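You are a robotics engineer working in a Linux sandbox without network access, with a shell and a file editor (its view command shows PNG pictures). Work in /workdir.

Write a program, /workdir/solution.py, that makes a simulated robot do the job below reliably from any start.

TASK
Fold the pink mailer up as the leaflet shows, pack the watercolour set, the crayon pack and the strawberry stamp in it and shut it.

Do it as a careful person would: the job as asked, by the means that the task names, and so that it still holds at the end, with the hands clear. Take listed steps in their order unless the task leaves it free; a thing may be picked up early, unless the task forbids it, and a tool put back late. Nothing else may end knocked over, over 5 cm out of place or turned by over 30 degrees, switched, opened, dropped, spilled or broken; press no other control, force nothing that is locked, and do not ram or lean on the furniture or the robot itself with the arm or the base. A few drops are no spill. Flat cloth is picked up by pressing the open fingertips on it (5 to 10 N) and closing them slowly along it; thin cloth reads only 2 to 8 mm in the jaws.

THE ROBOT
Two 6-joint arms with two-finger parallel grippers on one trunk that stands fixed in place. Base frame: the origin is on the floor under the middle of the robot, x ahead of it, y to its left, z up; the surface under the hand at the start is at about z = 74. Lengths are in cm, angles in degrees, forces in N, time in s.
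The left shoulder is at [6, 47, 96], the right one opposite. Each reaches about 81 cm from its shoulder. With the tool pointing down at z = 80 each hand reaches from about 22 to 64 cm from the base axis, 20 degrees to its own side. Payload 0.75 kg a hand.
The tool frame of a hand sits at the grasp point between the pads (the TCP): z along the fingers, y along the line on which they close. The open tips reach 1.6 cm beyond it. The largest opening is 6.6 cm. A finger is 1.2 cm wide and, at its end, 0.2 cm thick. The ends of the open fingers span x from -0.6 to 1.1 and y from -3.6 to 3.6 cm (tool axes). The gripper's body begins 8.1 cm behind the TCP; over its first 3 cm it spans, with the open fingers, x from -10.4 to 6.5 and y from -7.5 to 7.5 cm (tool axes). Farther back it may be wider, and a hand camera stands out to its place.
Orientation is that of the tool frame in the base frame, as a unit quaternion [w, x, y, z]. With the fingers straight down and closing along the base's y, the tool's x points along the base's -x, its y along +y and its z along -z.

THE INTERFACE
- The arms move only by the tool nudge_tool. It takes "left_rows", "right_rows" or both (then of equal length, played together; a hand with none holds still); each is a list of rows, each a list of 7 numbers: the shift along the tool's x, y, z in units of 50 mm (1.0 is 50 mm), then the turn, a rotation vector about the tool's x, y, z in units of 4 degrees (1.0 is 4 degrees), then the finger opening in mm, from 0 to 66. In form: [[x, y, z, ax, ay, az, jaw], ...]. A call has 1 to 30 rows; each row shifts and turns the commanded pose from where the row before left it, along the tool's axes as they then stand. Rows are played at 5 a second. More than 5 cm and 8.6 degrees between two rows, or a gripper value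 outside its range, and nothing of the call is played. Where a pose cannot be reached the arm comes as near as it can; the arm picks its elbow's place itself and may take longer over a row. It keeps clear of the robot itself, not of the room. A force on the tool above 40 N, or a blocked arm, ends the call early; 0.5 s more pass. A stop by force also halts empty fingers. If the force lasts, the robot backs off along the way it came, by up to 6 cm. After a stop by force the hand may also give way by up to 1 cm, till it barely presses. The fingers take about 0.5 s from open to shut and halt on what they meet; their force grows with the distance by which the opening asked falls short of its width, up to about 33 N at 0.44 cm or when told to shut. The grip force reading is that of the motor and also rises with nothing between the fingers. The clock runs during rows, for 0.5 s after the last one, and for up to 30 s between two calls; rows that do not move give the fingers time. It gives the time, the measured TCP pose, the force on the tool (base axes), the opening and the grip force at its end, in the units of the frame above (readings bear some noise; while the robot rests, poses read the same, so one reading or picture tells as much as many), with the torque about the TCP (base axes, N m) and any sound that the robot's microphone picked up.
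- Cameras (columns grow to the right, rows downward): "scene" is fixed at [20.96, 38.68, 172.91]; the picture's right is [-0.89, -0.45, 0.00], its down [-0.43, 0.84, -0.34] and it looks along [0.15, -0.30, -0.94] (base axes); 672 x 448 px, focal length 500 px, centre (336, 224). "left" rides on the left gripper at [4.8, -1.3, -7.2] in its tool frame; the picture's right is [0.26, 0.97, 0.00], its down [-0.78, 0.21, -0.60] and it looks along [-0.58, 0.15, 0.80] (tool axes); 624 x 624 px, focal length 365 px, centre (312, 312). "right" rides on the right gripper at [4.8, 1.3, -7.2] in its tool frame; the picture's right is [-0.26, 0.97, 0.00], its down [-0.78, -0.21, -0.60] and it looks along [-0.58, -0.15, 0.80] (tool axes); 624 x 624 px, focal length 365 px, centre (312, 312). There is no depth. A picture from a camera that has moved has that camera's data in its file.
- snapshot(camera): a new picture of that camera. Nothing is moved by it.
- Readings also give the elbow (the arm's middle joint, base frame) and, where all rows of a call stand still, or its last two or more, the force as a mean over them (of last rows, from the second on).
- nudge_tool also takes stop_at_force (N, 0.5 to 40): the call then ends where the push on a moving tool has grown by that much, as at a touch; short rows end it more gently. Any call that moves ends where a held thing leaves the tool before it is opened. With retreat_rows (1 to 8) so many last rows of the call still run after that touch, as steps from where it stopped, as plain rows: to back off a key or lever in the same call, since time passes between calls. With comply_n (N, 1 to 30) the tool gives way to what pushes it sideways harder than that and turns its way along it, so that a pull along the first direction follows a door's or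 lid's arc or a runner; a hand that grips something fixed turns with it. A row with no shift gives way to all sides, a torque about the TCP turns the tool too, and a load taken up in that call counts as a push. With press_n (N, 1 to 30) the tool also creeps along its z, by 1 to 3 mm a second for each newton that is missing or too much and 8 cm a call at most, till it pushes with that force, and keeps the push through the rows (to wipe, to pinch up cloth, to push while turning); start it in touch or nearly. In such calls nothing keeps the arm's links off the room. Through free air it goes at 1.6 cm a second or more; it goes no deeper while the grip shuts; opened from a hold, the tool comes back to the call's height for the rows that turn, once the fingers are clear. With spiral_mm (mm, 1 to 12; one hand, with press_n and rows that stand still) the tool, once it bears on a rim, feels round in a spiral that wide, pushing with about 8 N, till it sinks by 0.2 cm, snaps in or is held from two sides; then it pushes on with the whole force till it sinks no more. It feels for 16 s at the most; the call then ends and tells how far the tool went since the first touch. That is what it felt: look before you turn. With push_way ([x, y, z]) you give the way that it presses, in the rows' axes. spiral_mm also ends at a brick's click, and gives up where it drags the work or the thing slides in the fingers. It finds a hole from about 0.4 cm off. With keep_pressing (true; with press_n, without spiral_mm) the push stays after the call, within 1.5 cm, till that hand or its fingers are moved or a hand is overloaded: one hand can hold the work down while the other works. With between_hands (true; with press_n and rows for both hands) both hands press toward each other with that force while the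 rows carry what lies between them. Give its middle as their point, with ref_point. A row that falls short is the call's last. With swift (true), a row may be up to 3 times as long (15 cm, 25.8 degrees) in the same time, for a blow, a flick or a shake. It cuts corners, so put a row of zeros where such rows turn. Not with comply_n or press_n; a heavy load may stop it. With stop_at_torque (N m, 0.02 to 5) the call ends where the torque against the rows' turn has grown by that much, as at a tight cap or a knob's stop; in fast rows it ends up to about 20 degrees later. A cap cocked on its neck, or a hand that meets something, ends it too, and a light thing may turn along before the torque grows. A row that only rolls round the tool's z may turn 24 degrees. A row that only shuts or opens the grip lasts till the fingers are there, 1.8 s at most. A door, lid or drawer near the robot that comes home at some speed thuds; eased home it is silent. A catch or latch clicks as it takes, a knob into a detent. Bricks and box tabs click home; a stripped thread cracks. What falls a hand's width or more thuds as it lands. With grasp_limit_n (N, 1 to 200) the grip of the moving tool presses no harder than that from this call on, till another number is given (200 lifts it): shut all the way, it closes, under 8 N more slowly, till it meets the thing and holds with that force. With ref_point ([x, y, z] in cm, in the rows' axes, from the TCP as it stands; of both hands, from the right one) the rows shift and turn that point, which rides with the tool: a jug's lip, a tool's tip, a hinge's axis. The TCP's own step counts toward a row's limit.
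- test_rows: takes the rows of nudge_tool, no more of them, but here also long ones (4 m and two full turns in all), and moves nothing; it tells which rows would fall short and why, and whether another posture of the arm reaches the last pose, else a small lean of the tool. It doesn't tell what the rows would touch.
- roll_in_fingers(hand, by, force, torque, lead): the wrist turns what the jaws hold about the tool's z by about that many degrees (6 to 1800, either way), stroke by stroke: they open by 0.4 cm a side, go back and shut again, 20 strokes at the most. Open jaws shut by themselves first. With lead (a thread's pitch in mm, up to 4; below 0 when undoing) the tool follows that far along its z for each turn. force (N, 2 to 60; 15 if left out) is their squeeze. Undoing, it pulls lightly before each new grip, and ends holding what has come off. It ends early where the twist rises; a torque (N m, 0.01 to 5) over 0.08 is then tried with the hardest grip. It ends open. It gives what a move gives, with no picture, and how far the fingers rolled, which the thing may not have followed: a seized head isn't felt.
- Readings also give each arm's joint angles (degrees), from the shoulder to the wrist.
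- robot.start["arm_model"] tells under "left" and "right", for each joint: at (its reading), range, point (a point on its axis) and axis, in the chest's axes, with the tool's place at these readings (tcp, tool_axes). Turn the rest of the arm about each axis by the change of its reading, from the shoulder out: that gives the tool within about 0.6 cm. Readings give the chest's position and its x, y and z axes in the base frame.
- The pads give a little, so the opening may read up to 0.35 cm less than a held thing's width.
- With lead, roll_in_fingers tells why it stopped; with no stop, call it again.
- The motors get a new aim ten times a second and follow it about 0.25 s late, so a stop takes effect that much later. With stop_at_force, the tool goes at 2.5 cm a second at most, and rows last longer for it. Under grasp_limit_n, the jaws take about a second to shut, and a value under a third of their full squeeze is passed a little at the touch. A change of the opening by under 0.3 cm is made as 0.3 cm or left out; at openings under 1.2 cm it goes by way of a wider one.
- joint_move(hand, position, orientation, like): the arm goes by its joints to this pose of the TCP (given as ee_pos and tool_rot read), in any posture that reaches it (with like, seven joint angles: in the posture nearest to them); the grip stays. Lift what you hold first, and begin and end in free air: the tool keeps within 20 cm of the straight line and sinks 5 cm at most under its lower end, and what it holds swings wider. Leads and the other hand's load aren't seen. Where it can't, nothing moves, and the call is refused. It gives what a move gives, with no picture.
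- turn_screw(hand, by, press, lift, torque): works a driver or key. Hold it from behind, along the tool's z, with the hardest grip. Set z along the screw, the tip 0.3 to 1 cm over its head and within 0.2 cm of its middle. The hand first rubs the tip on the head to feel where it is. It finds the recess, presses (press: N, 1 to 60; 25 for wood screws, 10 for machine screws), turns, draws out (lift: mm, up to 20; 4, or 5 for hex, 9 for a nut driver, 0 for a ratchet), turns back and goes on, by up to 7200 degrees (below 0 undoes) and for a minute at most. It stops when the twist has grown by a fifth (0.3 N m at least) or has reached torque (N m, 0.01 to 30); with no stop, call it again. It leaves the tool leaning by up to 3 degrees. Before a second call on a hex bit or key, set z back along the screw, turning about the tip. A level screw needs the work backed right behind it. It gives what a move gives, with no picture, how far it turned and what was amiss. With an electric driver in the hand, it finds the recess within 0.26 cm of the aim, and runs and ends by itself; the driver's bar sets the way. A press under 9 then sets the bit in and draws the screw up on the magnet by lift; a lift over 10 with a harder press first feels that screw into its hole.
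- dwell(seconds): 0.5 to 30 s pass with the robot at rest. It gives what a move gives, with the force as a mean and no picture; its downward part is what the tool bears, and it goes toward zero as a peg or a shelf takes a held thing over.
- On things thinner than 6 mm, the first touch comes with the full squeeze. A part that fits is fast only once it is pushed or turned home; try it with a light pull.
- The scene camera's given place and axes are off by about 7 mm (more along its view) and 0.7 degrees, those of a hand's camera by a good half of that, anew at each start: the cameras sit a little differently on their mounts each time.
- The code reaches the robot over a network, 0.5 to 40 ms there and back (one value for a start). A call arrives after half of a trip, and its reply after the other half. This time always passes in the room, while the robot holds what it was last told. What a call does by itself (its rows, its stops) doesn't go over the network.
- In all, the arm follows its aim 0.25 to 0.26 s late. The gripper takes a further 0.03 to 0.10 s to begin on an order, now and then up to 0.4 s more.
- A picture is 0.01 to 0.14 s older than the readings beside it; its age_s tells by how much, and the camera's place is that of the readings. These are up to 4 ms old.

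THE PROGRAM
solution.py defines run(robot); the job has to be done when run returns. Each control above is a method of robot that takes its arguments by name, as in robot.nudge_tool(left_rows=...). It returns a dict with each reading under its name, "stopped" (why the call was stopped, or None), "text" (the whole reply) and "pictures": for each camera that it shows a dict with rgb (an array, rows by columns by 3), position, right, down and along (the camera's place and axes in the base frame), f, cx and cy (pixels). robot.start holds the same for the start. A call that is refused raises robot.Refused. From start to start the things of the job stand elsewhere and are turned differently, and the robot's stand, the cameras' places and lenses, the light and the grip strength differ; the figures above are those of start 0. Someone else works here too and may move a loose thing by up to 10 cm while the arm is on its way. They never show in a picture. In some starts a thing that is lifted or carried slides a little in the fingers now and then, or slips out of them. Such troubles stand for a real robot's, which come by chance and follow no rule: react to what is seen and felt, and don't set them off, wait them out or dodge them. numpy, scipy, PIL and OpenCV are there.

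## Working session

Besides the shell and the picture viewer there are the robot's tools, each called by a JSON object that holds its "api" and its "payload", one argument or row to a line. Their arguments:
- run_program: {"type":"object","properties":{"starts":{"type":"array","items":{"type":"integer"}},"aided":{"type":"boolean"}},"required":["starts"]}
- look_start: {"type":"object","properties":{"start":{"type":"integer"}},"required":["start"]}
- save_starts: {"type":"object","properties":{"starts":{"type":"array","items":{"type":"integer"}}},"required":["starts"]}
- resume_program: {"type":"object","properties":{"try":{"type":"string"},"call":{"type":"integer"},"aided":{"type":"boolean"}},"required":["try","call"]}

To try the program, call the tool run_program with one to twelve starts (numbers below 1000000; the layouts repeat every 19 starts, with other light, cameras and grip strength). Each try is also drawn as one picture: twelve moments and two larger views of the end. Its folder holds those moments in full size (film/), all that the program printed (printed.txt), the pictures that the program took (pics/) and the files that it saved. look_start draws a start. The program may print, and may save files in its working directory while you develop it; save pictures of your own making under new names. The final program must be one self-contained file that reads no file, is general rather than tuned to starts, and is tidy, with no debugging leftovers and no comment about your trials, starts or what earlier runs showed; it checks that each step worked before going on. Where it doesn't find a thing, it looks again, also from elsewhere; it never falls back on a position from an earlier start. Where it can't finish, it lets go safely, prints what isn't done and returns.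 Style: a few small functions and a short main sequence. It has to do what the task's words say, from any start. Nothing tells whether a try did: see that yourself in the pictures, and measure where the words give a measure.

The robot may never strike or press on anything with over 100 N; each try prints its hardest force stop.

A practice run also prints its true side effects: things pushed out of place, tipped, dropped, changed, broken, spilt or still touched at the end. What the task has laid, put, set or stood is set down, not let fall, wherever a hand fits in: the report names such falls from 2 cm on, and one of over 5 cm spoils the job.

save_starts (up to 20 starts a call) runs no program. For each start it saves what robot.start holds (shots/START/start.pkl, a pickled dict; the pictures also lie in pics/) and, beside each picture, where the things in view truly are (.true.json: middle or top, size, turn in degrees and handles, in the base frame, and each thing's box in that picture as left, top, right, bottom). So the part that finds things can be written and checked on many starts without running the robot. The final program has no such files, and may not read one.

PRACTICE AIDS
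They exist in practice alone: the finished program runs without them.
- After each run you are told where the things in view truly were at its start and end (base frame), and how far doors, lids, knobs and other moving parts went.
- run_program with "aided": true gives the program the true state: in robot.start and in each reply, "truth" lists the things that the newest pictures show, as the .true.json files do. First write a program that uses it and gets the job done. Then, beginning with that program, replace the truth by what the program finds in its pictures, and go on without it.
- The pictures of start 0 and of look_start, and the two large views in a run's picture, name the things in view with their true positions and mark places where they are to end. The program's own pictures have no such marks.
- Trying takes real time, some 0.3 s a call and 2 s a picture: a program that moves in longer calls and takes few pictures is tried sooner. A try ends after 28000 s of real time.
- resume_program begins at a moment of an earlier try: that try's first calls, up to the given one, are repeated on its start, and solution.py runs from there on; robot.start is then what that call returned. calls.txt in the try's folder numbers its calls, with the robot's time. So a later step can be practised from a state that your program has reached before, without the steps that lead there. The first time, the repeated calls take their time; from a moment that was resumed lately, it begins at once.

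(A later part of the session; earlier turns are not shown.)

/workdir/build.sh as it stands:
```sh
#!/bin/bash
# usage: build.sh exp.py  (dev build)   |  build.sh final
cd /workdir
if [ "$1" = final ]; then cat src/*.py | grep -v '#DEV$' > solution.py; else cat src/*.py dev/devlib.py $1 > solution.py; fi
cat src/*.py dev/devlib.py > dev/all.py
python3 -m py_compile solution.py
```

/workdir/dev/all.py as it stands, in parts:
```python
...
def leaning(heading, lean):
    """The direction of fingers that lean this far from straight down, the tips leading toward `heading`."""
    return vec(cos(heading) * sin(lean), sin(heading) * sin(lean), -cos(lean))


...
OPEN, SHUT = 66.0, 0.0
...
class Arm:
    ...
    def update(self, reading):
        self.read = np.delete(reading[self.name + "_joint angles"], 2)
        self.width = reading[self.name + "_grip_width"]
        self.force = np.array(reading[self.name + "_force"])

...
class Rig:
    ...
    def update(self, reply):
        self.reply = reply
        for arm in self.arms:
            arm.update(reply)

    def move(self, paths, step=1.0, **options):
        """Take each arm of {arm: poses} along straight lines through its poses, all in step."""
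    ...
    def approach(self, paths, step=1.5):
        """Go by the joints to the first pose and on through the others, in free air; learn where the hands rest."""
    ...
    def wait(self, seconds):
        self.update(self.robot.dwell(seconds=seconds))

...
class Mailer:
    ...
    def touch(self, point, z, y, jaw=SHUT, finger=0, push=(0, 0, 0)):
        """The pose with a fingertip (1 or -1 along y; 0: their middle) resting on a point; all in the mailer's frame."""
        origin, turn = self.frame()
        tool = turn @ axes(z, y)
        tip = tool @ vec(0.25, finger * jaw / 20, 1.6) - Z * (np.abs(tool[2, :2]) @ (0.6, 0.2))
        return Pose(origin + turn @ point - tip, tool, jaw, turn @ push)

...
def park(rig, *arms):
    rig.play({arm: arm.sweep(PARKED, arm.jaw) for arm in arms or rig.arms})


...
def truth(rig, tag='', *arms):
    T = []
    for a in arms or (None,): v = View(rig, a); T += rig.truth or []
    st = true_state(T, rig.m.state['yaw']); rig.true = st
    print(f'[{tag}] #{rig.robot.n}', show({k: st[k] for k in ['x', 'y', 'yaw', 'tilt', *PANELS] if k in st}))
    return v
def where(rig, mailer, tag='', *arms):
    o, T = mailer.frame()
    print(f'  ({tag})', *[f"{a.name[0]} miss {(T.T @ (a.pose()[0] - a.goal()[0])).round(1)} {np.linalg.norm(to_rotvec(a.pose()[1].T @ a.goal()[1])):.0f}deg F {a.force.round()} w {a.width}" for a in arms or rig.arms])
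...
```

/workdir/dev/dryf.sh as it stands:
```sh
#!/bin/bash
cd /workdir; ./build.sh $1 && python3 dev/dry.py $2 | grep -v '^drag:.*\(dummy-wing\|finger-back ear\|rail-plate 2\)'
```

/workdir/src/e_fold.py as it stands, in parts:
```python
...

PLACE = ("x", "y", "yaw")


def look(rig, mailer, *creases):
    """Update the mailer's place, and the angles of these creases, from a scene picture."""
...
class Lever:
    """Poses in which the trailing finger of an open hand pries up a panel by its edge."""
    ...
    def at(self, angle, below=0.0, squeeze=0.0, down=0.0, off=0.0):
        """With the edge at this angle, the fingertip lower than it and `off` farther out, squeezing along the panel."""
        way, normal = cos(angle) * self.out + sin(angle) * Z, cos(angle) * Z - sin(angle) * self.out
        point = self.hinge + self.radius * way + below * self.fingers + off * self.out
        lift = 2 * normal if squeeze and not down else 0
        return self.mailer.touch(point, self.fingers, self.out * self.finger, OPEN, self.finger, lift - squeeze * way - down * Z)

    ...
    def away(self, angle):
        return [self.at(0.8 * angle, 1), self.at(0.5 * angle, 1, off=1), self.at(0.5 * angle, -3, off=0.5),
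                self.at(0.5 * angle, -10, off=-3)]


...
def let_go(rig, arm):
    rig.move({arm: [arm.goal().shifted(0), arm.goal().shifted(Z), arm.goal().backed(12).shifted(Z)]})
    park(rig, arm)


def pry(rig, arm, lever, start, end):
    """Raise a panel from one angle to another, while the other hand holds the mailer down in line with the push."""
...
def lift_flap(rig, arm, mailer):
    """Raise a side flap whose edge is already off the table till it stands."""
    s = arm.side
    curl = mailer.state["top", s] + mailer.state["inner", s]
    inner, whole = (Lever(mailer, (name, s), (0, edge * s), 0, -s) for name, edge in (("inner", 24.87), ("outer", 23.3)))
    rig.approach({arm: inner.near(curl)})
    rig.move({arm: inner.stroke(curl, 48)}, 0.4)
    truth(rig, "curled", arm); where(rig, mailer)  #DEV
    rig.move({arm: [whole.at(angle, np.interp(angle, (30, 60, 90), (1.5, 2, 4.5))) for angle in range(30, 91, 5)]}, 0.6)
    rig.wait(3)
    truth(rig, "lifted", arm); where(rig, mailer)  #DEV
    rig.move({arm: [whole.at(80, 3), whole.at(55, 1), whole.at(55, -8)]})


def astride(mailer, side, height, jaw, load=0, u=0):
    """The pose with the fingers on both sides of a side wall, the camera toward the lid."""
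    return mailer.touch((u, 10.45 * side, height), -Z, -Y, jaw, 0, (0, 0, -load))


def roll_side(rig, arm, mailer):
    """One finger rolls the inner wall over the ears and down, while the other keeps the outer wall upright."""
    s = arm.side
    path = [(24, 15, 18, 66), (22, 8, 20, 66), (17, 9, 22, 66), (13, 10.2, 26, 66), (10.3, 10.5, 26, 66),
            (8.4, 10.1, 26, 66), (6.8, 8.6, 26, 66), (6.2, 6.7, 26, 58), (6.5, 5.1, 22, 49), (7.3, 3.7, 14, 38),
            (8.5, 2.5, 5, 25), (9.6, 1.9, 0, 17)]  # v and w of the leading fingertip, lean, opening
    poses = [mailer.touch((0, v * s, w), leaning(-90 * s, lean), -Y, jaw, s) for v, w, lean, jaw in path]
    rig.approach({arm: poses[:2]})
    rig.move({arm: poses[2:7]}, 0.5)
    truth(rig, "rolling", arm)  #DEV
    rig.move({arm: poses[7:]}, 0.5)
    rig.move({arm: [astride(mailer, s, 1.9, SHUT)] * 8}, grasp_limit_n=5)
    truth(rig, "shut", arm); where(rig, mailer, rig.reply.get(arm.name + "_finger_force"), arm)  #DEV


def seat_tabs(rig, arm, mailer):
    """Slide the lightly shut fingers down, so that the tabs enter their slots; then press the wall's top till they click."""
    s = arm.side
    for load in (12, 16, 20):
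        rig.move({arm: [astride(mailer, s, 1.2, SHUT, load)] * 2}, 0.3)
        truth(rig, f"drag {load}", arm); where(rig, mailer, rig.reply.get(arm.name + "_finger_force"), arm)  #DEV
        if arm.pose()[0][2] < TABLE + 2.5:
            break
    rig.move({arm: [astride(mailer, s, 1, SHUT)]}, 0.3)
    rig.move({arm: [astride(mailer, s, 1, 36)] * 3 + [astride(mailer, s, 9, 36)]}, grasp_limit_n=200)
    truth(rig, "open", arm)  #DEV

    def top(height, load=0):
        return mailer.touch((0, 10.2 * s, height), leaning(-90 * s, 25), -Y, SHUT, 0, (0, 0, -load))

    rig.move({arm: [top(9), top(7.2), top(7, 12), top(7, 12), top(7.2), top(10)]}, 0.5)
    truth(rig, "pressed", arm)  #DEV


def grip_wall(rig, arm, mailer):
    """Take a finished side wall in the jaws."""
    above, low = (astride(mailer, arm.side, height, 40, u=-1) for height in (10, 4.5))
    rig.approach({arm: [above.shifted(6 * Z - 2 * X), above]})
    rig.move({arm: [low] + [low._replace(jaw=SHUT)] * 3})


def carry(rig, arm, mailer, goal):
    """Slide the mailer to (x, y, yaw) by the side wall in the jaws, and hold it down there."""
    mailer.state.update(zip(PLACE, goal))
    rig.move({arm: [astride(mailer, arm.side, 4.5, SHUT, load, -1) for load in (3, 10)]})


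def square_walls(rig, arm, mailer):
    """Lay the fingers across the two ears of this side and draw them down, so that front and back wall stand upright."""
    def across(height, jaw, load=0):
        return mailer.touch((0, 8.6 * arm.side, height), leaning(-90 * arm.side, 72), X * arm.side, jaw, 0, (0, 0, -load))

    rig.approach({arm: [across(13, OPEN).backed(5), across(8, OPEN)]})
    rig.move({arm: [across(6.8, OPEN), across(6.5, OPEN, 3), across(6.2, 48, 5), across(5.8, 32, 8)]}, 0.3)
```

{"api": "resume_program", "payload": {
  "try": "055_start5",
  "call": 255,
  "aided": true
}}

```text
start 5: the program ran to its end; ended at 719 s after 12 calls; force stops 0; side effects: prize left front ear is still touched; prize left back ear is still touched; picture: runs/059_start5/film.png
truly, at the start (base frame, cm): pink mailer middle [31.0, 2.2, 74.1], turned -102.0 degrees; watercolour set middle [52.5, -29.1, 75.7], turned -86.0 degrees; pink mailer inside top [31.4, 2.2, 74.3], turned -102.0 degrees; crayon pack middle [43.7, -30.0, 75.7], turned -81.0 degrees; strawberry stamp middle [61.2, -28.2, 75.8], turned -79.0 degrees; pink mailer back wall middle [40.9, 0.1, 74.1], turned to -0.0 degrees (shut 90.0, open 0.0); pink mailer left outer wall middle [34.1, 16.2, 74.1], turned to 0.0 degrees (shut 90.0, open 0.0); pink mailer left back ear middle [43.6, 13.3, 74.1], turned to 0.0 degrees (shut 90.0, open 0.0); pink mailer front wall middle [21.2, 4.4, 74.1], turned to 0.0 degrees (shut 90.0, open 0.0); pink mailer left wall top middle [34.8, 19.8, 74.1], turned to 0.0 degrees (shut 90.0, open 0.0); pink mailer lid middle [50.5, -2.0, 74.1], turned to 0.0 degrees (shut 90.0, open 0.0); pink mailer right outer wall middle [28.0, -11.7, 74.1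], turned to 0.0 degrees (shut 90.0, open 0.0); pink mailer right back ear middle [37.9, -13.1, 74.1], turned to 0.0 degrees (shut 90.0, open 0.0); pink mailer left front ear middle [24.2, 17.5, 74.1], turned to -0.0 degrees (shut 90.0, open 0.0); pink mailer left lid wing middle [53.2, 10.0, 74.1], turned to 0.0 degrees (shut 90.0, open 0.0); pink mailer left inner wall middle [35.6, 23.4, 74.1], turned to 0.0 degrees (shut 90.0, open 0.0)
truly, at the end (base frame, cm): pink mailer middle [34.1, 12.4, 74.2], turned -92.0 degrees; watercolour set middle [52.5, -29.1, 75.7], turned -86.0 degrees; pink mailer inside top [34.5, 12.4, 74.3], turned -92.0 degrees; crayon pack middle [43.7, -30.0, 75.7], turned -81.0 degrees; strawberry stamp middle [61.2, -28.2, 75.8], turned -79.0 degrees; pink mailer right outer wall middle [33.7, 1.6, 77.6], turned to 89.7 degrees (shut 90.0, open 0.0); pink mailer right inner wall middle [33.7, 2.3, 77.8], turned to 102.3 degrees (shut 90.0, open 0.0); pink mailer right back ear middle [37.5, 1.8, 77.6], turned to 89.6 degrees (shut 90.0, open 0.0); pink mailer right wall top middle [33.7, 1.9, 81.1], turned to 76.9 degrees (shut 90.0, open 0.0); pink mailer left front ear middle [30.9, 23.2, 77.4], turned to 87.0 degrees (shut 90.0, open 0.0); pink mailer left back ear middle [38.3, 23.2, 77.5], turned to 81.1 degrees (shut 90.0, open 0.0); pink mailer left outer wall middle [34.7, 26.7, 74.2], turned to 0.5 degrees (shut 90.0, open 0.0); pink mailer left lid wing middle [40.3, 24.3, 87.5], turned to 22.3 degrees (shut 90.0, open 0.0); pink mailer front wall middle [27.5, 12.7, 77.6], turned to 91.1 degrees (shut 90.0, open 0.0); pink mailer back wall middle [40.9, 12.2, 77.6], turned to 87.9 degrees (shut 90.0, open 0.0); pink mailer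 right lid wing middle [40.3, 0.0, 87.6], turned to 0.1 degrees (shut 90.0, open 0.0)
truly, parts that move: pink mailer back wall turns from 90 (shut) to 0 (open) degrees: -0 at the start, -0 to 88 on the way, 87.9 at the end; pink mailer left outer wall turns from 90 (shut) to 0 (open) degrees: 0 at the start, 0 to 0.5 on the way, 0.5 at the end; pink mailer left back ear turns from 90 (shut) to 0 (open) degrees: 0 at the start, 0 to 81.1 on the way, 81.1 at the end; pink mailer front wall turns from 90 (shut) to 0 (open) degrees: 0 at the start, 0 to 91.1 on the way, 91.1 at the end; pink mailer left wall top turns from 90 (shut) to 0 (open) degrees: 0 at the start, 0 to 0.6 on the way, 0.6 at the end; pink mailer lid turns from 90 (shut) to 0 (open) degrees: 0 at the start, 0 to 3.9 on the way, 3.9 at the end; pink mailer right outer wall turns from 90 (shut) to 0 (open) degrees: 0 at the start, 0 to 90.4 on the way, 89.7 at the end; pink mailer right back ear turns from 90 (shut) to 0 (open) degrees: 0 at the start, 0 to 90 on the way, 89.6 at the end
[low] #257 x=34.1 y=12.3 yaw=-2 front=91 back=88 lid=4 Lfe=86 Lbe=80 Lw=22 Rfe=90 Rbe=90 Ro=90 Rt=99 Ri=57
  (0.3) r miss [0.  0.1 0.2] 0deg F [-11. -20.   3.] w 3.7
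[jaw 24] #259 x=34.1 y=12.4 yaw=-2 front=91 back=88 lid=4 Lfe=86 Lbe=81 Lw=22 Rfe=90 Rbe=90 Ro=89 Rt=86 Ri=80
  (2.6) r miss [0.  0.2 0.2] 1deg F [ 9. 18. -6.] w 2.51
[jaw 16] #261 x=34.1 y=12.4 yaw=-2 front=91 back=88 lid=4 Lfe=87 Lbe=81 Lw=22 Rfe=90 Rbe=90 Ro=89 Rt=74 Ri=98
  (5.8) r miss [-0.   0.3  0.2] 1deg F [13. 25. -6.] w 1.78
[jaw 10] #263 x=34.1 y=12.4 yaw=-2 front=91 back=88 lid=4 Lfe=87 Lbe=81 Lw=22 Rfe=90 Rbe=90 Ro=90 Rt=69 Ri=110
  (5.4) r miss [0.  0.3 0.2] 0deg F [14. 24. -6.] w 1.02
[shut] #265 x=34.1 y=12.4 yaw=-2 front=91 back=88 lid=4 Lfe=87 Lbe=81 Lw=22 Rfe=90 Rbe=90 Ro=90 Rt=72 Ri=109
  (17.4) r miss [0.1 0.2 0.1] 1deg F [ 8. 15. -7.] w 0.82
[open] #267 x=34.1 y=12.4 yaw=-2 front=91 back=88 lid=4 Lfe=87 Lbe=81 Lw=22 Rfe=90 Rbe=90 Ro=90 Rt=77 Ri=102
  (0.1) r miss [ 0.1 -0.1  0. ] 0deg F [ 4.  8. -5.] w 3.6
```

```bash
cd /workdir; python3 - <<'E'
s=open('src/e_fold.py').read()
i=s.index("def roll_side"); j=s.index("def grip_wall")
new='''def roll_side(rig, arm, mailer):
    """One finger rolls the inner wall over the ears and pushes its foot home; the other keeps the outer wall upright."""
    s = arm.side

    def poses(*path):  # v and w of the leading fingertip, lean, opening
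        return [mailer.touch((0, v * s, w), leaning(-90 * s, lean), -Y, jaw, s) for v, w, lean, jaw in path]

    rig.approach({arm: poses((24, 15, 18, 66), (22, 8, 20, 66))})
    rig.move({arm: poses((17, 9, 22, 66), (13, 10.2, 26, 66), (10.3, 10.5, 26, 66), (8.4, 10.1, 26, 66),
                         (6.8, 8.6, 26, 66), (6.2, 6.7, 26, 58), (6.5, 5.1, 22, 49), (6.7, 3.2, 12, 44),
                         (7.2, 1.6, 3, 39), (7.3, 0.1, 0, 37))}, 0.5)
    truth(rig, "low", arm); where(rig, mailer, "", arm)  #DEV
    rig.move({arm: poses((10, 0.2, 0, 10), *[(10.45, 0.3, 0, SHUT)] * 3)}, 0.25)
    truth(rig, "shut", arm); where(rig, mailer, "", arm)  #DEV
    rig.move({arm: poses((8.5, 0.6, 0, 36), (6, 1.5, 3, 66), (5.6, 5, 14, 66), (6.2, 9, 24, 66), (9, 12, 24, 66))}, 0.6)
    truth(rig, "open", arm)  #DEV


def lock_side(rig, arm, mailer):
    """Press on top of a side wall; tell whether its tabs clicked."""
    def top(height, load=0):
        return mailer.touch((0, 10.2 * arm.side, height), leaning(-90 * arm.side, 24), -Y, SHUT, 0, (0, 0, -load))

    rig.move({arm: [top(10), top(7.3)]})
    rig.move({arm: [top(7, 13), top(7, 13), top(7.3), top(12)]}, 0.5)
    truth(rig, "pressed", arm)  #DEV
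    return "click" in rig.reply["text"]


'''
s=s[:i]+new+s[j:]
s=s.replace("across(6.2, 48, 5), across(5.8, 32, 8)]}, 0.3)","across(6.2, 48, 5), across(5.8, 32, 7),\n                    across(5.5, 22, 6)]}, 0.3)")
open('src/e_fold.py','w').write(s)
E
cat > dev/e23.py <<'E'
def run(robot):
    rig, m = at(robot, '055_start5', 250)
    left, right = rig.arms
    roll_side(rig, right, m)
    print('locked', lock_side(rig, right, m))
    park(rig, right)
    let_go(rig, left)
    m.state.update({'front': 90, 'back': 90, **{(k, -1): 90 for k in ('outer', 'top', 'inner', 'front ear', 'back ear')}})
    look(rig, m)
    grip_wall(rig, right, m)
    carry(rig, right, m, (35, 0, 0))
    where(rig, m, '', right)
    look(rig, m)
    s = 1; arm = left
    lever = Lever(m, ('inner', s), (0, 24.87 * s), 0, -s)
    pry(rig, arm, lever, 0, 45)
    rig.wait(2)
    rig.move({arm: lever.away(45)})
    truth(rig, 'pried', arm, None)
    m.state['top', s] = m.state['inner', s] = 7
    lift_flap(rig, arm, m)
    truth(rig, 'end', arm, None)
E
dev/dryf.sh dev/e23.py | grep -v '^roll_side\|^lock_side'
```

```text
dry ok; least margin (3, 'let_go:732', 'left', 6, array([  12.,   38.,  129.,   93.,   71., -168.]))
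grip_wall:893 r cam-tuck 0.4; cam-lid 0.6; cam-wing R 0.6
grip_wall:894 r cam-lid 0.6; cam-tuck 0.4; cam-wing R 0.6; dummy-plate 2.0
carry:900 r dummy-plate 2.1; cam-lid 0.7; cam-wing R 0.7
pry:741 r cam-lid 0.7; cam-wing R 0.7
lift_flap:850 l cam-wing L 0.0; cam-lid 0.2; cam-tuck 0.4
lift_flap:853 l cam-lid 0.3; cam-tuck 0.4; cam-wing L 0.0
```

```bash
cd /workdir; python3 - <<'E'
s=open('src/e_fold.py').read()
s=s.replace('''PLACE = ("x", "y", "yaw")
''','''PLACE = ("x", "y", "yaw")
CLEAR_OF_LID = -1.5  # u at which an upright hand works with its camera toward the open lid
''')
s=s.replace("(0, edge * s), 0, -s)","(CLEAR_OF_LID, edge * s), 0, -s)")
s=s.replace("def astride(mailer, side, height, jaw, load=0, u=0):","def astride(mailer, side, height, jaw, load=0):").replace("mailer.touch((u, 10.45 * side","mailer.touch((CLEAR_OF_LID, 10.45 * side")
s=s.replace("mailer.touch((0, v * s, w)","mailer.touch((CLEAR_OF_LID, v * s, w)").replace("mailer.touch((0, 10.2 * arm.side, height)","mailer.touch((CLEAR_OF_LID, 10.2 * arm.side, height)")
s=s.replace(", 40, u=-1)",", 40)").replace("SHUT, load, -1)","SHUT, load)")
open('src/e_fold.py','w').write(s)
E
sed -i 's/(0, 24.87 \* s)/(-1.5, 24.87 * s)/; s/(35, 0, 0)/(36, 0, 0)/' dev/e23.py; dev/dryf.sh dev/e23.py | grep -v 'inner R'
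```

```text
dry ok; least margin (3, 'let_go:733', 'left', 6, array([  12.,   38.,  129.,   93.,   71., -168.]))
roll_side:869 r dummy-plate 0.6
lock_side:885 r dummy-plate 1.3
lock_side:886 r dummy-plate 1.3
grip_wall:894 r cam-tuck 0.9; cam-lid 1.1; cam-wing R 1.1
grip_wall:895 r cam-lid 1.1; cam-tuck 0.9; cam-wing R 1.1; dummy-plate 1.5
carry:901 r dummy-plate 1.7
lift_flap:851 l cam-wing L 0.0; cam-lid 1.1; cam-tuck 0.9
lift_flap:854 l cam-lid 1.1; cam-tuck 0.9; cam-wing L 0.0
```

{"api": "resume_program", "payload": {
  "try": "055_start5",
  "call": 250,
  "aided": true
}}

```text
start 5: the program ran to its end; ended at 810 s after 42 calls; force stops 0; side effects: prize right side is still touched; prize right inner is still touched; picture: runs/060_start5/film.png
truly, at the start (base frame, cm): pink mailer middle [31.0, 2.2, 74.1], turned -102.0 degrees; watercolour set middle [52.5, -29.1, 75.7], turned -86.0 degrees; pink mailer inside top [31.4, 2.2, 74.3], turned -102.0 degrees; crayon pack middle [43.7, -30.0, 75.7], turned -81.0 degrees; strawberry stamp middle [61.2, -28.2, 75.8], turned -79.0 degrees; pink mailer back wall middle [40.9, 0.1, 74.1], turned to -0.0 degrees (shut 90.0, open 0.0); pink mailer left outer wall middle [34.1, 16.2, 74.1], turned to 0.0 degrees (shut 90.0, open 0.0); pink mailer left back ear middle [43.6, 13.3, 74.1], turned to 0.0 degrees (shut 90.0, open 0.0); pink mailer front wall middle [21.2, 4.4, 74.1], turned to 0.0 degrees (shut 90.0, open 0.0); pink mailer left wall top middle [34.8, 19.8, 74.1], turned to 0.0 degrees (shut 90.0, open 0.0); pink mailer lid middle [50.5, -2.0, 74.1], turned to 0.0 degrees (shut 90.0, open 0.0); pink mailer right outer wall middle [28.0, -11.7, 74.1], turned to 0.0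 degrees (shut 90.0, open 0.0); pink mailer right back ear middle [37.9, -13.1, 74.1], turned to 0.0 degrees (shut 90.0, open 0.0); pink mailer left front ear middle [24.2, 17.5, 74.1], turned to -0.0 degrees (shut 90.0, open 0.0); pink mailer left lid wing middle [53.2, 10.0, 74.1], turned to 0.0 degrees (shut 90.0, open 0.0); pink mailer left inner wall middle [35.6, 23.4, 74.1], turned to 0.0 degrees (shut 90.0, open 0.0)
truly, at the end (base frame, cm): pink mailer middle [36.1, 0.4, 74.1], turned -89.0 degrees; watercolour set middle [52.5, -29.1, 75.7], turned -86.0 degrees; pink mailer inside top [36.5, 0.4, 74.3], turned -89.0 degrees; crayon pack middle [43.7, -30.0, 75.7], turned -81.0 degrees; strawberry stamp middle [61.2, -28.2, 75.8], turned -79.0 degrees; pink mailer right wall top middle [36.3, -10.1, 81.0], turned to 85.5 degrees (shut 90.0, open 0.0); pink mailer right inner wall middle [36.3, -9.8, 77.6], turned to 94.9 degrees (shut 90.0, open 0.0); pink mailer right outer wall middle [36.3, -10.5, 77.6], turned to 90.0 degrees (shut 90.0, open 0.0); pink mailer right front ear middle [32.7, -10.2, 77.4], turned to 89.6 degrees (shut 90.0, open 0.0); pink mailer left lid wing middle [41.5, 12.3, 87.5], turned to 31.9 degrees (shut 90.0, open 0.0); pink mailer right lid wing middle [43.2, -11.8, 87.6], turned to 0.1 degrees (shut 90.0, open 0.0); pink mailer front wall middle [29.5, 0.3, 77.5], turned to 90.4 degrees (shut 90.0, open 0.0); pink mailer left inner wall middle [35.8, 18.1, 82.5], turned to 0.8 degrees (shut 90.0, open 0.0); pink mailer back wall middle [42.9, 0.5, 77.6], turned to 87.4 degrees (shut 90.0, open 0.0); pink mailer left wall top middle [35.9, 16.0, 79.4], turned to 7.2 degrees (shut 90.0, open 0.0); pink mailer lid middle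 [43.0, 0.5, 87.4], turned to 2.9 degrees (shut 90.0, open 0.0)
truly, parts that move: pink mailer back wall turns from 90 (shut) to 0 (open) degrees: -0 at the start, -0 to 88 on the way, 87.4 at the end; pink mailer left outer wall turns from 90 (shut) to 0 (open) degrees: 0 at the start, 0 to 90.4 on the way, 90.4 at the end; pink mailer left back ear turns from 90 (shut) to 0 (open) degrees: 0 at the start, 0 to 90.5 on the way, 90.5 at the end; pink mailer front wall turns from 90 (shut) to 0 (open) degrees: 0 at the start, 0 to 91.1 on the way, 90.4 at the end; pink mailer left wall top turns from 90 (shut) to 0 (open) degrees: 0 at the start, -2.6 to 30.9 on the way, 7.2 at the end; pink mailer lid turns from 90 (shut) to 0 (open) degrees: 0 at the start, 0 to 3.9 on the way, 2.9 at the end; pink mailer right outer wall turns from 90 (shut) to 0 (open) degrees: 0 at the start, 0 to 90.4 on the way, 90 at the end; pink mailer right back ear turns from 90 (shut) to 0 (open) degrees: 0 at the start, 0 to 90 on the way, 90 at the end
[low] #255 x=34.1 y=12.3 yaw=-2 front=91 back=88 lid=4 Lfe=86 Lbe=80 Lw=22 Rfe=90 Rbe=90 Ro=90 Rt=99 Ri=57
  () r miss [0.1 0.1 0.1] 0deg F [-10. -20.   3.] w 3.63
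[shut] #257 x=34.1 y=12.4 yaw=-2 front=91 back=88 lid=4 Lfe=86 Lbe=81 Lw=22 Rfe=90 Rbe=90 Ro=90 Rt=70 Ri=110
  () r miss [0.1 0.2 0.1] 0deg F [ 5. 14. -0.] w 0.86
[open] #259 x=34.1 y=12.4 yaw=-2 front=91 back=88 lid=4 Lfe=86 Lbe=81 Lw=22 Rfe=90 Rbe=90 Ro=90 Rt=77 Ri=102
  SOUND 261 heard: click, click
[pressed] #262 x=34.1 y=12.4 yaw=-2 front=91 back=88 lid=4 Lfe=87 Lbe=81 Lw=22 Rfe=90 Rbe=90 Ro=90 Rt=84 Ri=95
locked True
[look] #267 x=33.8 y=12.0 yaw=-3 front=89 back=88 lid=5 Lfe=86 Lbe=80 Lw=22 Rfe=90 Rbe=90 Ro=89 Rt=90 Ri=90 n=271 e=0.05 | true x=34.1 y=12.4 yaw=-2 front=90 back=88 lid=4 Lfe=86 Lbe=80 Lw=22
  () r miss [-0.1  0.2 -0.1] 1deg F [ 8. 14. 22.] w 0.86
[look] #272 x=35.7 y=0.3 yaw=0 front=88 back=88 lid=4 Lfe=86 Lbe=80 Lw=22 Rfe=89 Rbe=90 Ro=91 Rt=90 Ri=90 n=236 e=0.04 | true x=36.1 y=0.6 yaw=1 front=90 back=88 lid=4 Lfe=86 Lbe=80 Rbe=90 Ro=90 Rt=85 Ri=95
[lifted] #278 x=36.2 y=0.3 yaw=0 front=90 back=88 lid=4 Lfe=86 Lbe=80 Lw=22 Lt=30 Li=14 Ro=90 Rt=85 Ri=95
  () l miss [ 0.2 -0.5  0. ] 0deg F [ 0.  6. -6.] w 6.6 r miss [-0.1 -0.1 -0.2] 0deg F [ 0. -2. 18.] w 0.86
[pried] #282 x=36.2 y=0.3 yaw=0 front=90 back=88 lid=4 Lfe=86 Lw=22 Lt=14 Ro=90 Rt=85 Ri=95
[curled] #286 x=36.2 y=0.3 yaw=0 front=90 back=88 lid=4 Lfe=86 Lbe=80 Lw=22 Lo=7 Lt=30 Li=11 Ro=90 Rt=85 Ri=95
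  () l miss [ 0.1 -0.5  0.1] 1deg F [-2.  4. -6.] w 6.6 r miss [-0.1 -0.  -0.2] 0deg F [ 0. -3. 18.] w 0.86
[lifted] #289 x=36.2 y=0.3 yaw=0 front=90 back=84 Lfe=90 Lbe=90 Lw=72 Lo=90 Li=-9 Rfe=90 Ro=90 Rt=85 Ri=95
  () l miss [0.3 0.4 0.1] 1deg F [-10.  17.   7.] w 6.6 r miss [-0.  -0.1 -0.2] 0deg F [-0. -3. 16.] w 0.86
[end] #292 x=36.1 y=0.4 yaw=1 front=90 back=87 lid=3 Lw=32 Lo=48 Lt=7 Rfe=90 Ro=90 Rt=86 Ri=95
```

```bash
cd /workdir; ls; ls src dev; wc -l src/*.py; cat build.sh; cat src/a_head.py src/b_arm.py
```

```text
__pycache__
build.sh
dev
last.sh
pics
runs
shots
solution.py
src
start0
dev:
all.py
clear.py
crop.py
devlib.py
dry.py
dryf.sh
e1.py
e10.py
e11.py
e12.py
e13.py
e14.py
e15.py
e16.py
e17.py
e18.py
e19.py
e2.py
e20.py
e21.py
e22.py
e23.py
e24.py
e3.py
e4.py
e5.py
e6.py
e7.py
e8.py
e9.py
fit0.py
fit1.py
fit2.py
fitA.py
fitB.py
geo1.py
kin.py
lib0.py
maps.py
mont.py
ortho.py
search.py
st.py
t1.py

src:
a_head.py
b_arm.py
c_vision.py
d_setup.py
e_fold.py
   73 src/a_head.py
  217 src/b_arm.py
  300 src/c_vision.py
   53 src/d_setup.py
  268 src/e_fold.py
  911 total
#!/bin/bash
# usage: build.sh exp.py  (dev build)   |  build.sh final
cd /workdir
if [ "$1" = final ]; then cat src/*.py | grep -v '#DEV$' > solution.py; else cat src/*.py dev/devlib.py $1 > solution.py; fi
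cat src/*.py dev/devlib.py > dev/all.py
python3 -m py_compile solution.py
"""Fold the pink mailer, pack the three things from the board in it and shut it.

Lengths are in cm and angles in degrees. The mailer's frame has its origin on the table under the middle of the
bottom panel, u (first axis) toward the lid, v to the left and w up.
"""
import re
from contextlib import suppress
from typing import NamedTuple

import cv2
import numpy as np
from scipy.ndimage import map_coordinates
from scipy.optimize import least_squares
from scipy.spatial.transform import Rotation

X, Y, Z = np.eye(3)
SIDE = {"left": 1, "right": -1}
TABLE = 74.0


class Trouble(Exception):
    """A step did not work."""


def vec(*values):
    return np.array(values, float)


def unit(v):
    return np.asarray(v, float) / np.linalg.norm(v)


def sin(angle):
    return np.sin(np.radians(angle))


def cos(angle):
    return np.cos(np.radians(angle))


def wrap(angle, period=360.0):
    return (angle + period / 2) % period - period / 2


def rot(axis, angle):
    """Rotation matrix about a unit axis."""
    x, y, z = axis
    k = np.array([[0, -z, y], [z, 0, -x], [-y, x, 0]])
    return np.eye(3) + sin(angle) * k + (1 - cos(angle)) * k @ k


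def from_rotvec(v):
    return Rotation.from_rotvec(v, degrees=True).as_matrix()


def to_rotvec(matrix):
    return Rotation.from_matrix(matrix).as_rotvec(degrees=True)


def axes(z, y):
    """Tool axes with the fingers along z, closing as nearly along y as possible."""
    z = unit(z)
    y = unit(y - z * np.dot(y, z))
    return np.column_stack([np.cross(y, z), y, z])


def leaning(heading, lean):
    """The direction of fingers that lean this far from straight down, the tips leading toward `heading`."""
    return vec(cos(heading) * sin(lean), sin(heading) * sin(lean), -cos(lean))


def level(heading):
    return vec(cos(heading), sin(heading), 0)

# ---------------------------------------------------------------- arms

UPPER_ARM, ELBOW_BEND, FOREARM, WRIST_TO_TCP = 30.59, 11.23, 30.0, 19.98
WRIST_AXES = np.array([[0, 0, 1], [0, 1, 0], [-1, 0, 0.0]])
JOINT_LOW, JOINT_HIGH = vec(-60, -60, 20, -150, 8, -171), vec(120, 67, 160, 150, 122, 171)
STIFFNESS = vec(135, 135, 165, 40, 70, 40)  # of the joints, N m per radian
OPEN, SHUT = 66.0, 0.0


def forward(side, q):
    """TCP position and tool axes at these six joint angles."""
    turn = rot(Z, -side * q[0])
    p = vec(6, 47 * side, 96) + turn @ rot(Y, q[1] + ELBOW_BEND) @ Z * UPPER_ARM
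    turn = turn @ rot(Y, q[1] + q[2] - 90)
    p = p + turn[:, 0] * FOREARM
    turn = turn @ rot(X, -side * q[3]) @ rot(Y, q[4]) @ rot(X, -side * q[5])
    return p + turn[:, 0] * WRIST_TO_TCP, turn @ WRIST_AXES


def inverse(side, p, tool):
    """Joint angles for a TCP pose, or None where it is out of reach."""
    w = p - tool[:, 2] * WRIST_TO_TCP - vec(6, 47 * side, 96)
    d = np.linalg.norm(w)
    if not 10 < d < UPPER_ARM + FOREARM - 0.01:
        return None
    heading = np.degrees(np.arctan2(w[1], w[0]))
    shoulder = np.degrees(np.arctan2(np.hypot(w[0], w[1]), w[2])
                          - np.arccos((d * d + UPPER_ARM ** 2 - FOREARM ** 2) / (2 * d * UPPER_ARM)))
    elbow = 180 - np.degrees(np.arccos((UPPER_ARM ** 2 + FOREARM ** 2 - d * d) / (2 * UPPER_ARM * FOREARM)))
    m = (rot(Z, heading) @ rot(Y, shoulder + elbow - 90)).T @ tool @ WRIST_AXES.T
    roll, pitch, spin = np.degrees([np.arctan2(m[1, 0], -m[2, 0]), np.arccos(np.clip(m[0, 0], -1, 1)),
                                    np.arctan2(m[0, 1], m[0, 2])])
    return vec(-side * heading, shoulder - ELBOW_BEND, elbow + ELBOW_BEND, -side * roll, pitch, -side * spin)


def lag(side, q, way):
    """How far each joint stays behind its command, by weight and by friction, having last moved that way."""
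    p, tool = forward(side, q)
    reach = np.linalg.norm((p - 14 * tool[:, 2])[:2] - (6, 47 * side))
    return vec(0.18, 0.0245 * reach, 0.55, 0.15, 0.25, 0.2) * way - vec(0, 0.031 * reach, 0.3, 0, 0, 0)


def wind_up(side, q, push):
    """How far each joint's command has to lead for the fingertips to push with this force."""
    poses = [forward(side, q + step) for step in np.vstack([np.zeros(6), np.eye(6)])]
    tips = np.array([p + 1.6 * tool[:, 2] for p, tool in poses])
    return np.degrees(np.degrees((tips[1:] - tips[0]) / 100) @ push / STIFFNESS)


class Pose(NamedTuple):
    """A TCP position, tool axes, an opening in mm, and the force that the hand is to exert there."""
    p: np.ndarray
    tool: np.ndarray
    jaw: float
    push: np.ndarray = np.zeros(3)

    def shifted(self, way):
        return self._replace(p=self.p + way, push=np.zeros(3))

    def backed(self, distance):
        return self.shifted(-distance * self.tool[:, 2])

    def toward(self, other, share):
        p, jaw, push = (self[i] + (other[i] - self[i]) * share for i in (0, 2, 3))
        return Pose(p, self.tool @ from_rotvec(to_rotvec(self.tool.T @ other.tool) * share), jaw, push)

    def rows_to(self, other, step):
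        return 1 + int(max(np.linalg.norm(other.p - self.p) / step, abs(other.jaw - self.jaw) / 16,
                           np.linalg.norm(to_rotvec(self.tool.T @ other.tool)) / 4,
                           np.linalg.norm((other.push - self.push) * (1, 1, 0.3))))


class Arm:
    """One arm: its calibration, where it is meant to be and what it was last told."""

    def __init__(self, name, reading):
        self.name, self.side = name, SIDE[name]
        self.offset = np.zeros(6)  # true joint angles minus read ones
        self.mount = np.zeros(6)  # shift and turn of the camera on its mount
        self.sag = np.zeros(3)  # commanded place minus the one reached, apart from friction
        self.jaw = OPEN
        self.update(reading)
        self.restart()

    def restart(self):
        """Carry on from where the arm stands."""
        self.aim = self.drive = self.read.copy()
        self.push = np.zeros(3)
        self.trail = np.zeros(6)  # -1 to 1: the way each joint last moved
        self.told = forward(self.side, self.read + lag(self.side, self.read, 0))

    def update(self, reading):
        self.read = np.delete(reading[self.name + "_joint angles"], 2)
        self.width = reading[self.name + "_grip_width"]
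        self.force = np.array(reading[self.name + "_force"])

    def pose(self):
        """Where the TCP truly is."""
        return forward(self.side, self.read + self.offset)

    def goal(self):
        """Where the TCP is meant to be."""
        return Pose(*forward(self.side, self.aim + self.offset), self.jaw, self.push)

    def learn(self):
        self.sag = np.clip(self.sag + self.goal()[0] - self.pose()[0], -1, 1)

    def joints(self, p, tool):
        """The joint readings at which the TCP truly has this pose, or None."""
        q = inverse(self.side, p, tool)
        if q is None:
            return None
        q = q - self.offset
        return q if np.all((q > JOINT_LOW) & (q < JOINT_HIGH)) else None

    def row(self, q, jaw, push):
        """The row that takes the arm on to the joint readings q, with its friction made up for."""
        p, tool = forward(self.side, q)
        drive = inverse(self.side, p + self.sag, tool)
        drive = q if drive is None or np.abs(drive - q).max() > 20 else drive
        drive = drive + wind_up(self.side, q, push) if push.any() else drive
        self.trail = np.clip(self.trail + (drive - self.drive) / 0.25, -1, 1)
        self.aim, self.drive, self.jaw, self.push = q, drive, jaw, push
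        p, tool = forward(self.side, drive + lag(self.side, drive, self.trail))
        p0, tool0 = self.told
        shift, swing = p - p0, to_rotvec(tool0.T @ tool)
        share = 1 / max(1, np.linalg.norm(shift) / 4.9, np.linalg.norm(swing) / 8.4)
        self.told = p0 + shift * share, tool0 @ from_rotvec(swing * share)
        return [float(x) for x in (*tool0.T @ shift * share / 5, *swing * share / 4, jaw)]

    def reach(self, p, tool):
        q = self.joints(p, tool)
        if q is None:
            raise Trouble(f"the {self.name} hand can't reach {np.round(p, 1)}")
        return q

    def sweep(self, q, jaw):
        """Joint readings and openings, row by row, on the way to q by the joints."""
        poses = [forward(self.side, self.aim + (q - self.aim) * t) for t in np.linspace(0, 1, 13)]
        n = 12 * max(max(np.linalg.norm(b[0] - a[0]) / 2.8, np.linalg.norm(to_rotvec(a[1].T @ b[1])) / 6.0)
                     for a, b in zip(poses, poses[1:]))
        return [(self.aim + (q - self.aim) * t, jaw, np.zeros(3)) for t in np.linspace(0, 1, int(n) + 2)[1:]]


class Rig:
    """The robot with both arms and the scene camera's calibration."""

    def __init__(self, robot):
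        self.robot = robot
        self.left, self.right = self.arms = [Arm(name, robot.start) for name in SIDE]
        self.scene_mount = np.zeros(6)
        self.align()

    def other(self, arm):
        return self.right if arm is self.left else self.left

    def play(self, tracks, carrying=False, **options):
        """Play {arm: track} together. Card that gives way in the jaws ends a call too; then the rest is played anew."""
        n, done = max(len(track) for track in tracks.values()), 0
        tracks = {arm: track + track[-1:] * (n - len(track)) for arm, track in tracks.items()}
        while done < n:
            rows = {f"{arm.name}_rows": [arm.row(*step) for step in track[done:done + 30]] for arm, track in tracks.items()}
            self.update(self.robot.nudge_tool(**rows, **options))
            stop = self.reply["stopped"] or ("out of reach" in self.reply["text"] and "a hand fell short")
            if not stop:
                done += 30
                continue
            print("STOP", stop[:90])  #DEV
            tracks = {arm: tracks.get(arm) or [(arm.aim, arm.jaw, arm.push)] * n for arm in self.arms}
            self.align()
            if carrying or "held thing" not in stop:
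                raise Trouble(stop)
            done += max(int(re.search(r"row (\d+)", stop)[1]) - 1, 1)

    def update(self, reply):
        self.reply = reply
        for arm in self.arms:
            arm.update(reply)

    def move(self, paths, step=1.0, **options):
        """Take each arm of {arm: poses} along straight lines through its poses, all in step."""
        tracks, last = {arm: [] for arm in paths}, {arm: arm.goal() for arm in paths}
        for stage in zip(*paths.values()):
            n = max(last[arm].rows_to(pose, step) for arm, pose in zip(paths, stage))
            for arm, pose in zip(paths, stage):
                between = [last[arm].toward(pose, share) for share in np.arange(1, n + 1) / n]
                tracks[arm] += [(arm.reach(p, tool), jaw, push) for p, tool, jaw, push in between]
                last[arm] = pose
        for arm, track in tracks.items():
            if np.abs(np.diff([arm.aim] + [row[0] for row in track], axis=0)).max() > 40:
                raise Trouble(f"the {arm.name} wrist would have to flip")
        self.play(tracks, **options)

    def approach(self, paths, step=1.5):
        """Go by the joints to the first pose and on through the others, in free air; learn where the hands rest."""
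        for arm in paths:
            arm.sag = np.zeros(3)
        self.play({arm: arm.sweep(arm.reach(*poses[0][:2]), poses[0].jaw) for arm, poses in paths.items()})
        self.move({arm: poses[1:] for arm, poses in paths.items()}, step)
        for arm in paths:
            arm.learn()

    def wait(self, seconds):
        self.update(self.robot.dwell(seconds=seconds))

    def align(self):
        """Name the hands' present poses outright, so that later rows add to a command that is known."""
        for arm in self.arms:
            arm.restart()
        for arm in self.arms:
            p, tool = arm.told
            with suppress(self.robot.Refused):
                self.update(self.robot.joint_move(
                    hand=arm.name, position=p.tolist(), like=np.insert(arm.read, 2, 0).tolist(),
                    orientation=np.roll(Rotation.from_matrix(tool).as_quat(), 1).tolist()))
                print("  aligned", arm.name, (forward(arm.side, arm.read)[0] - forward(arm.side, arm.aim)[0]).round(1), self.reply["time_s"], self.reply["stopped"])  #DEV
```

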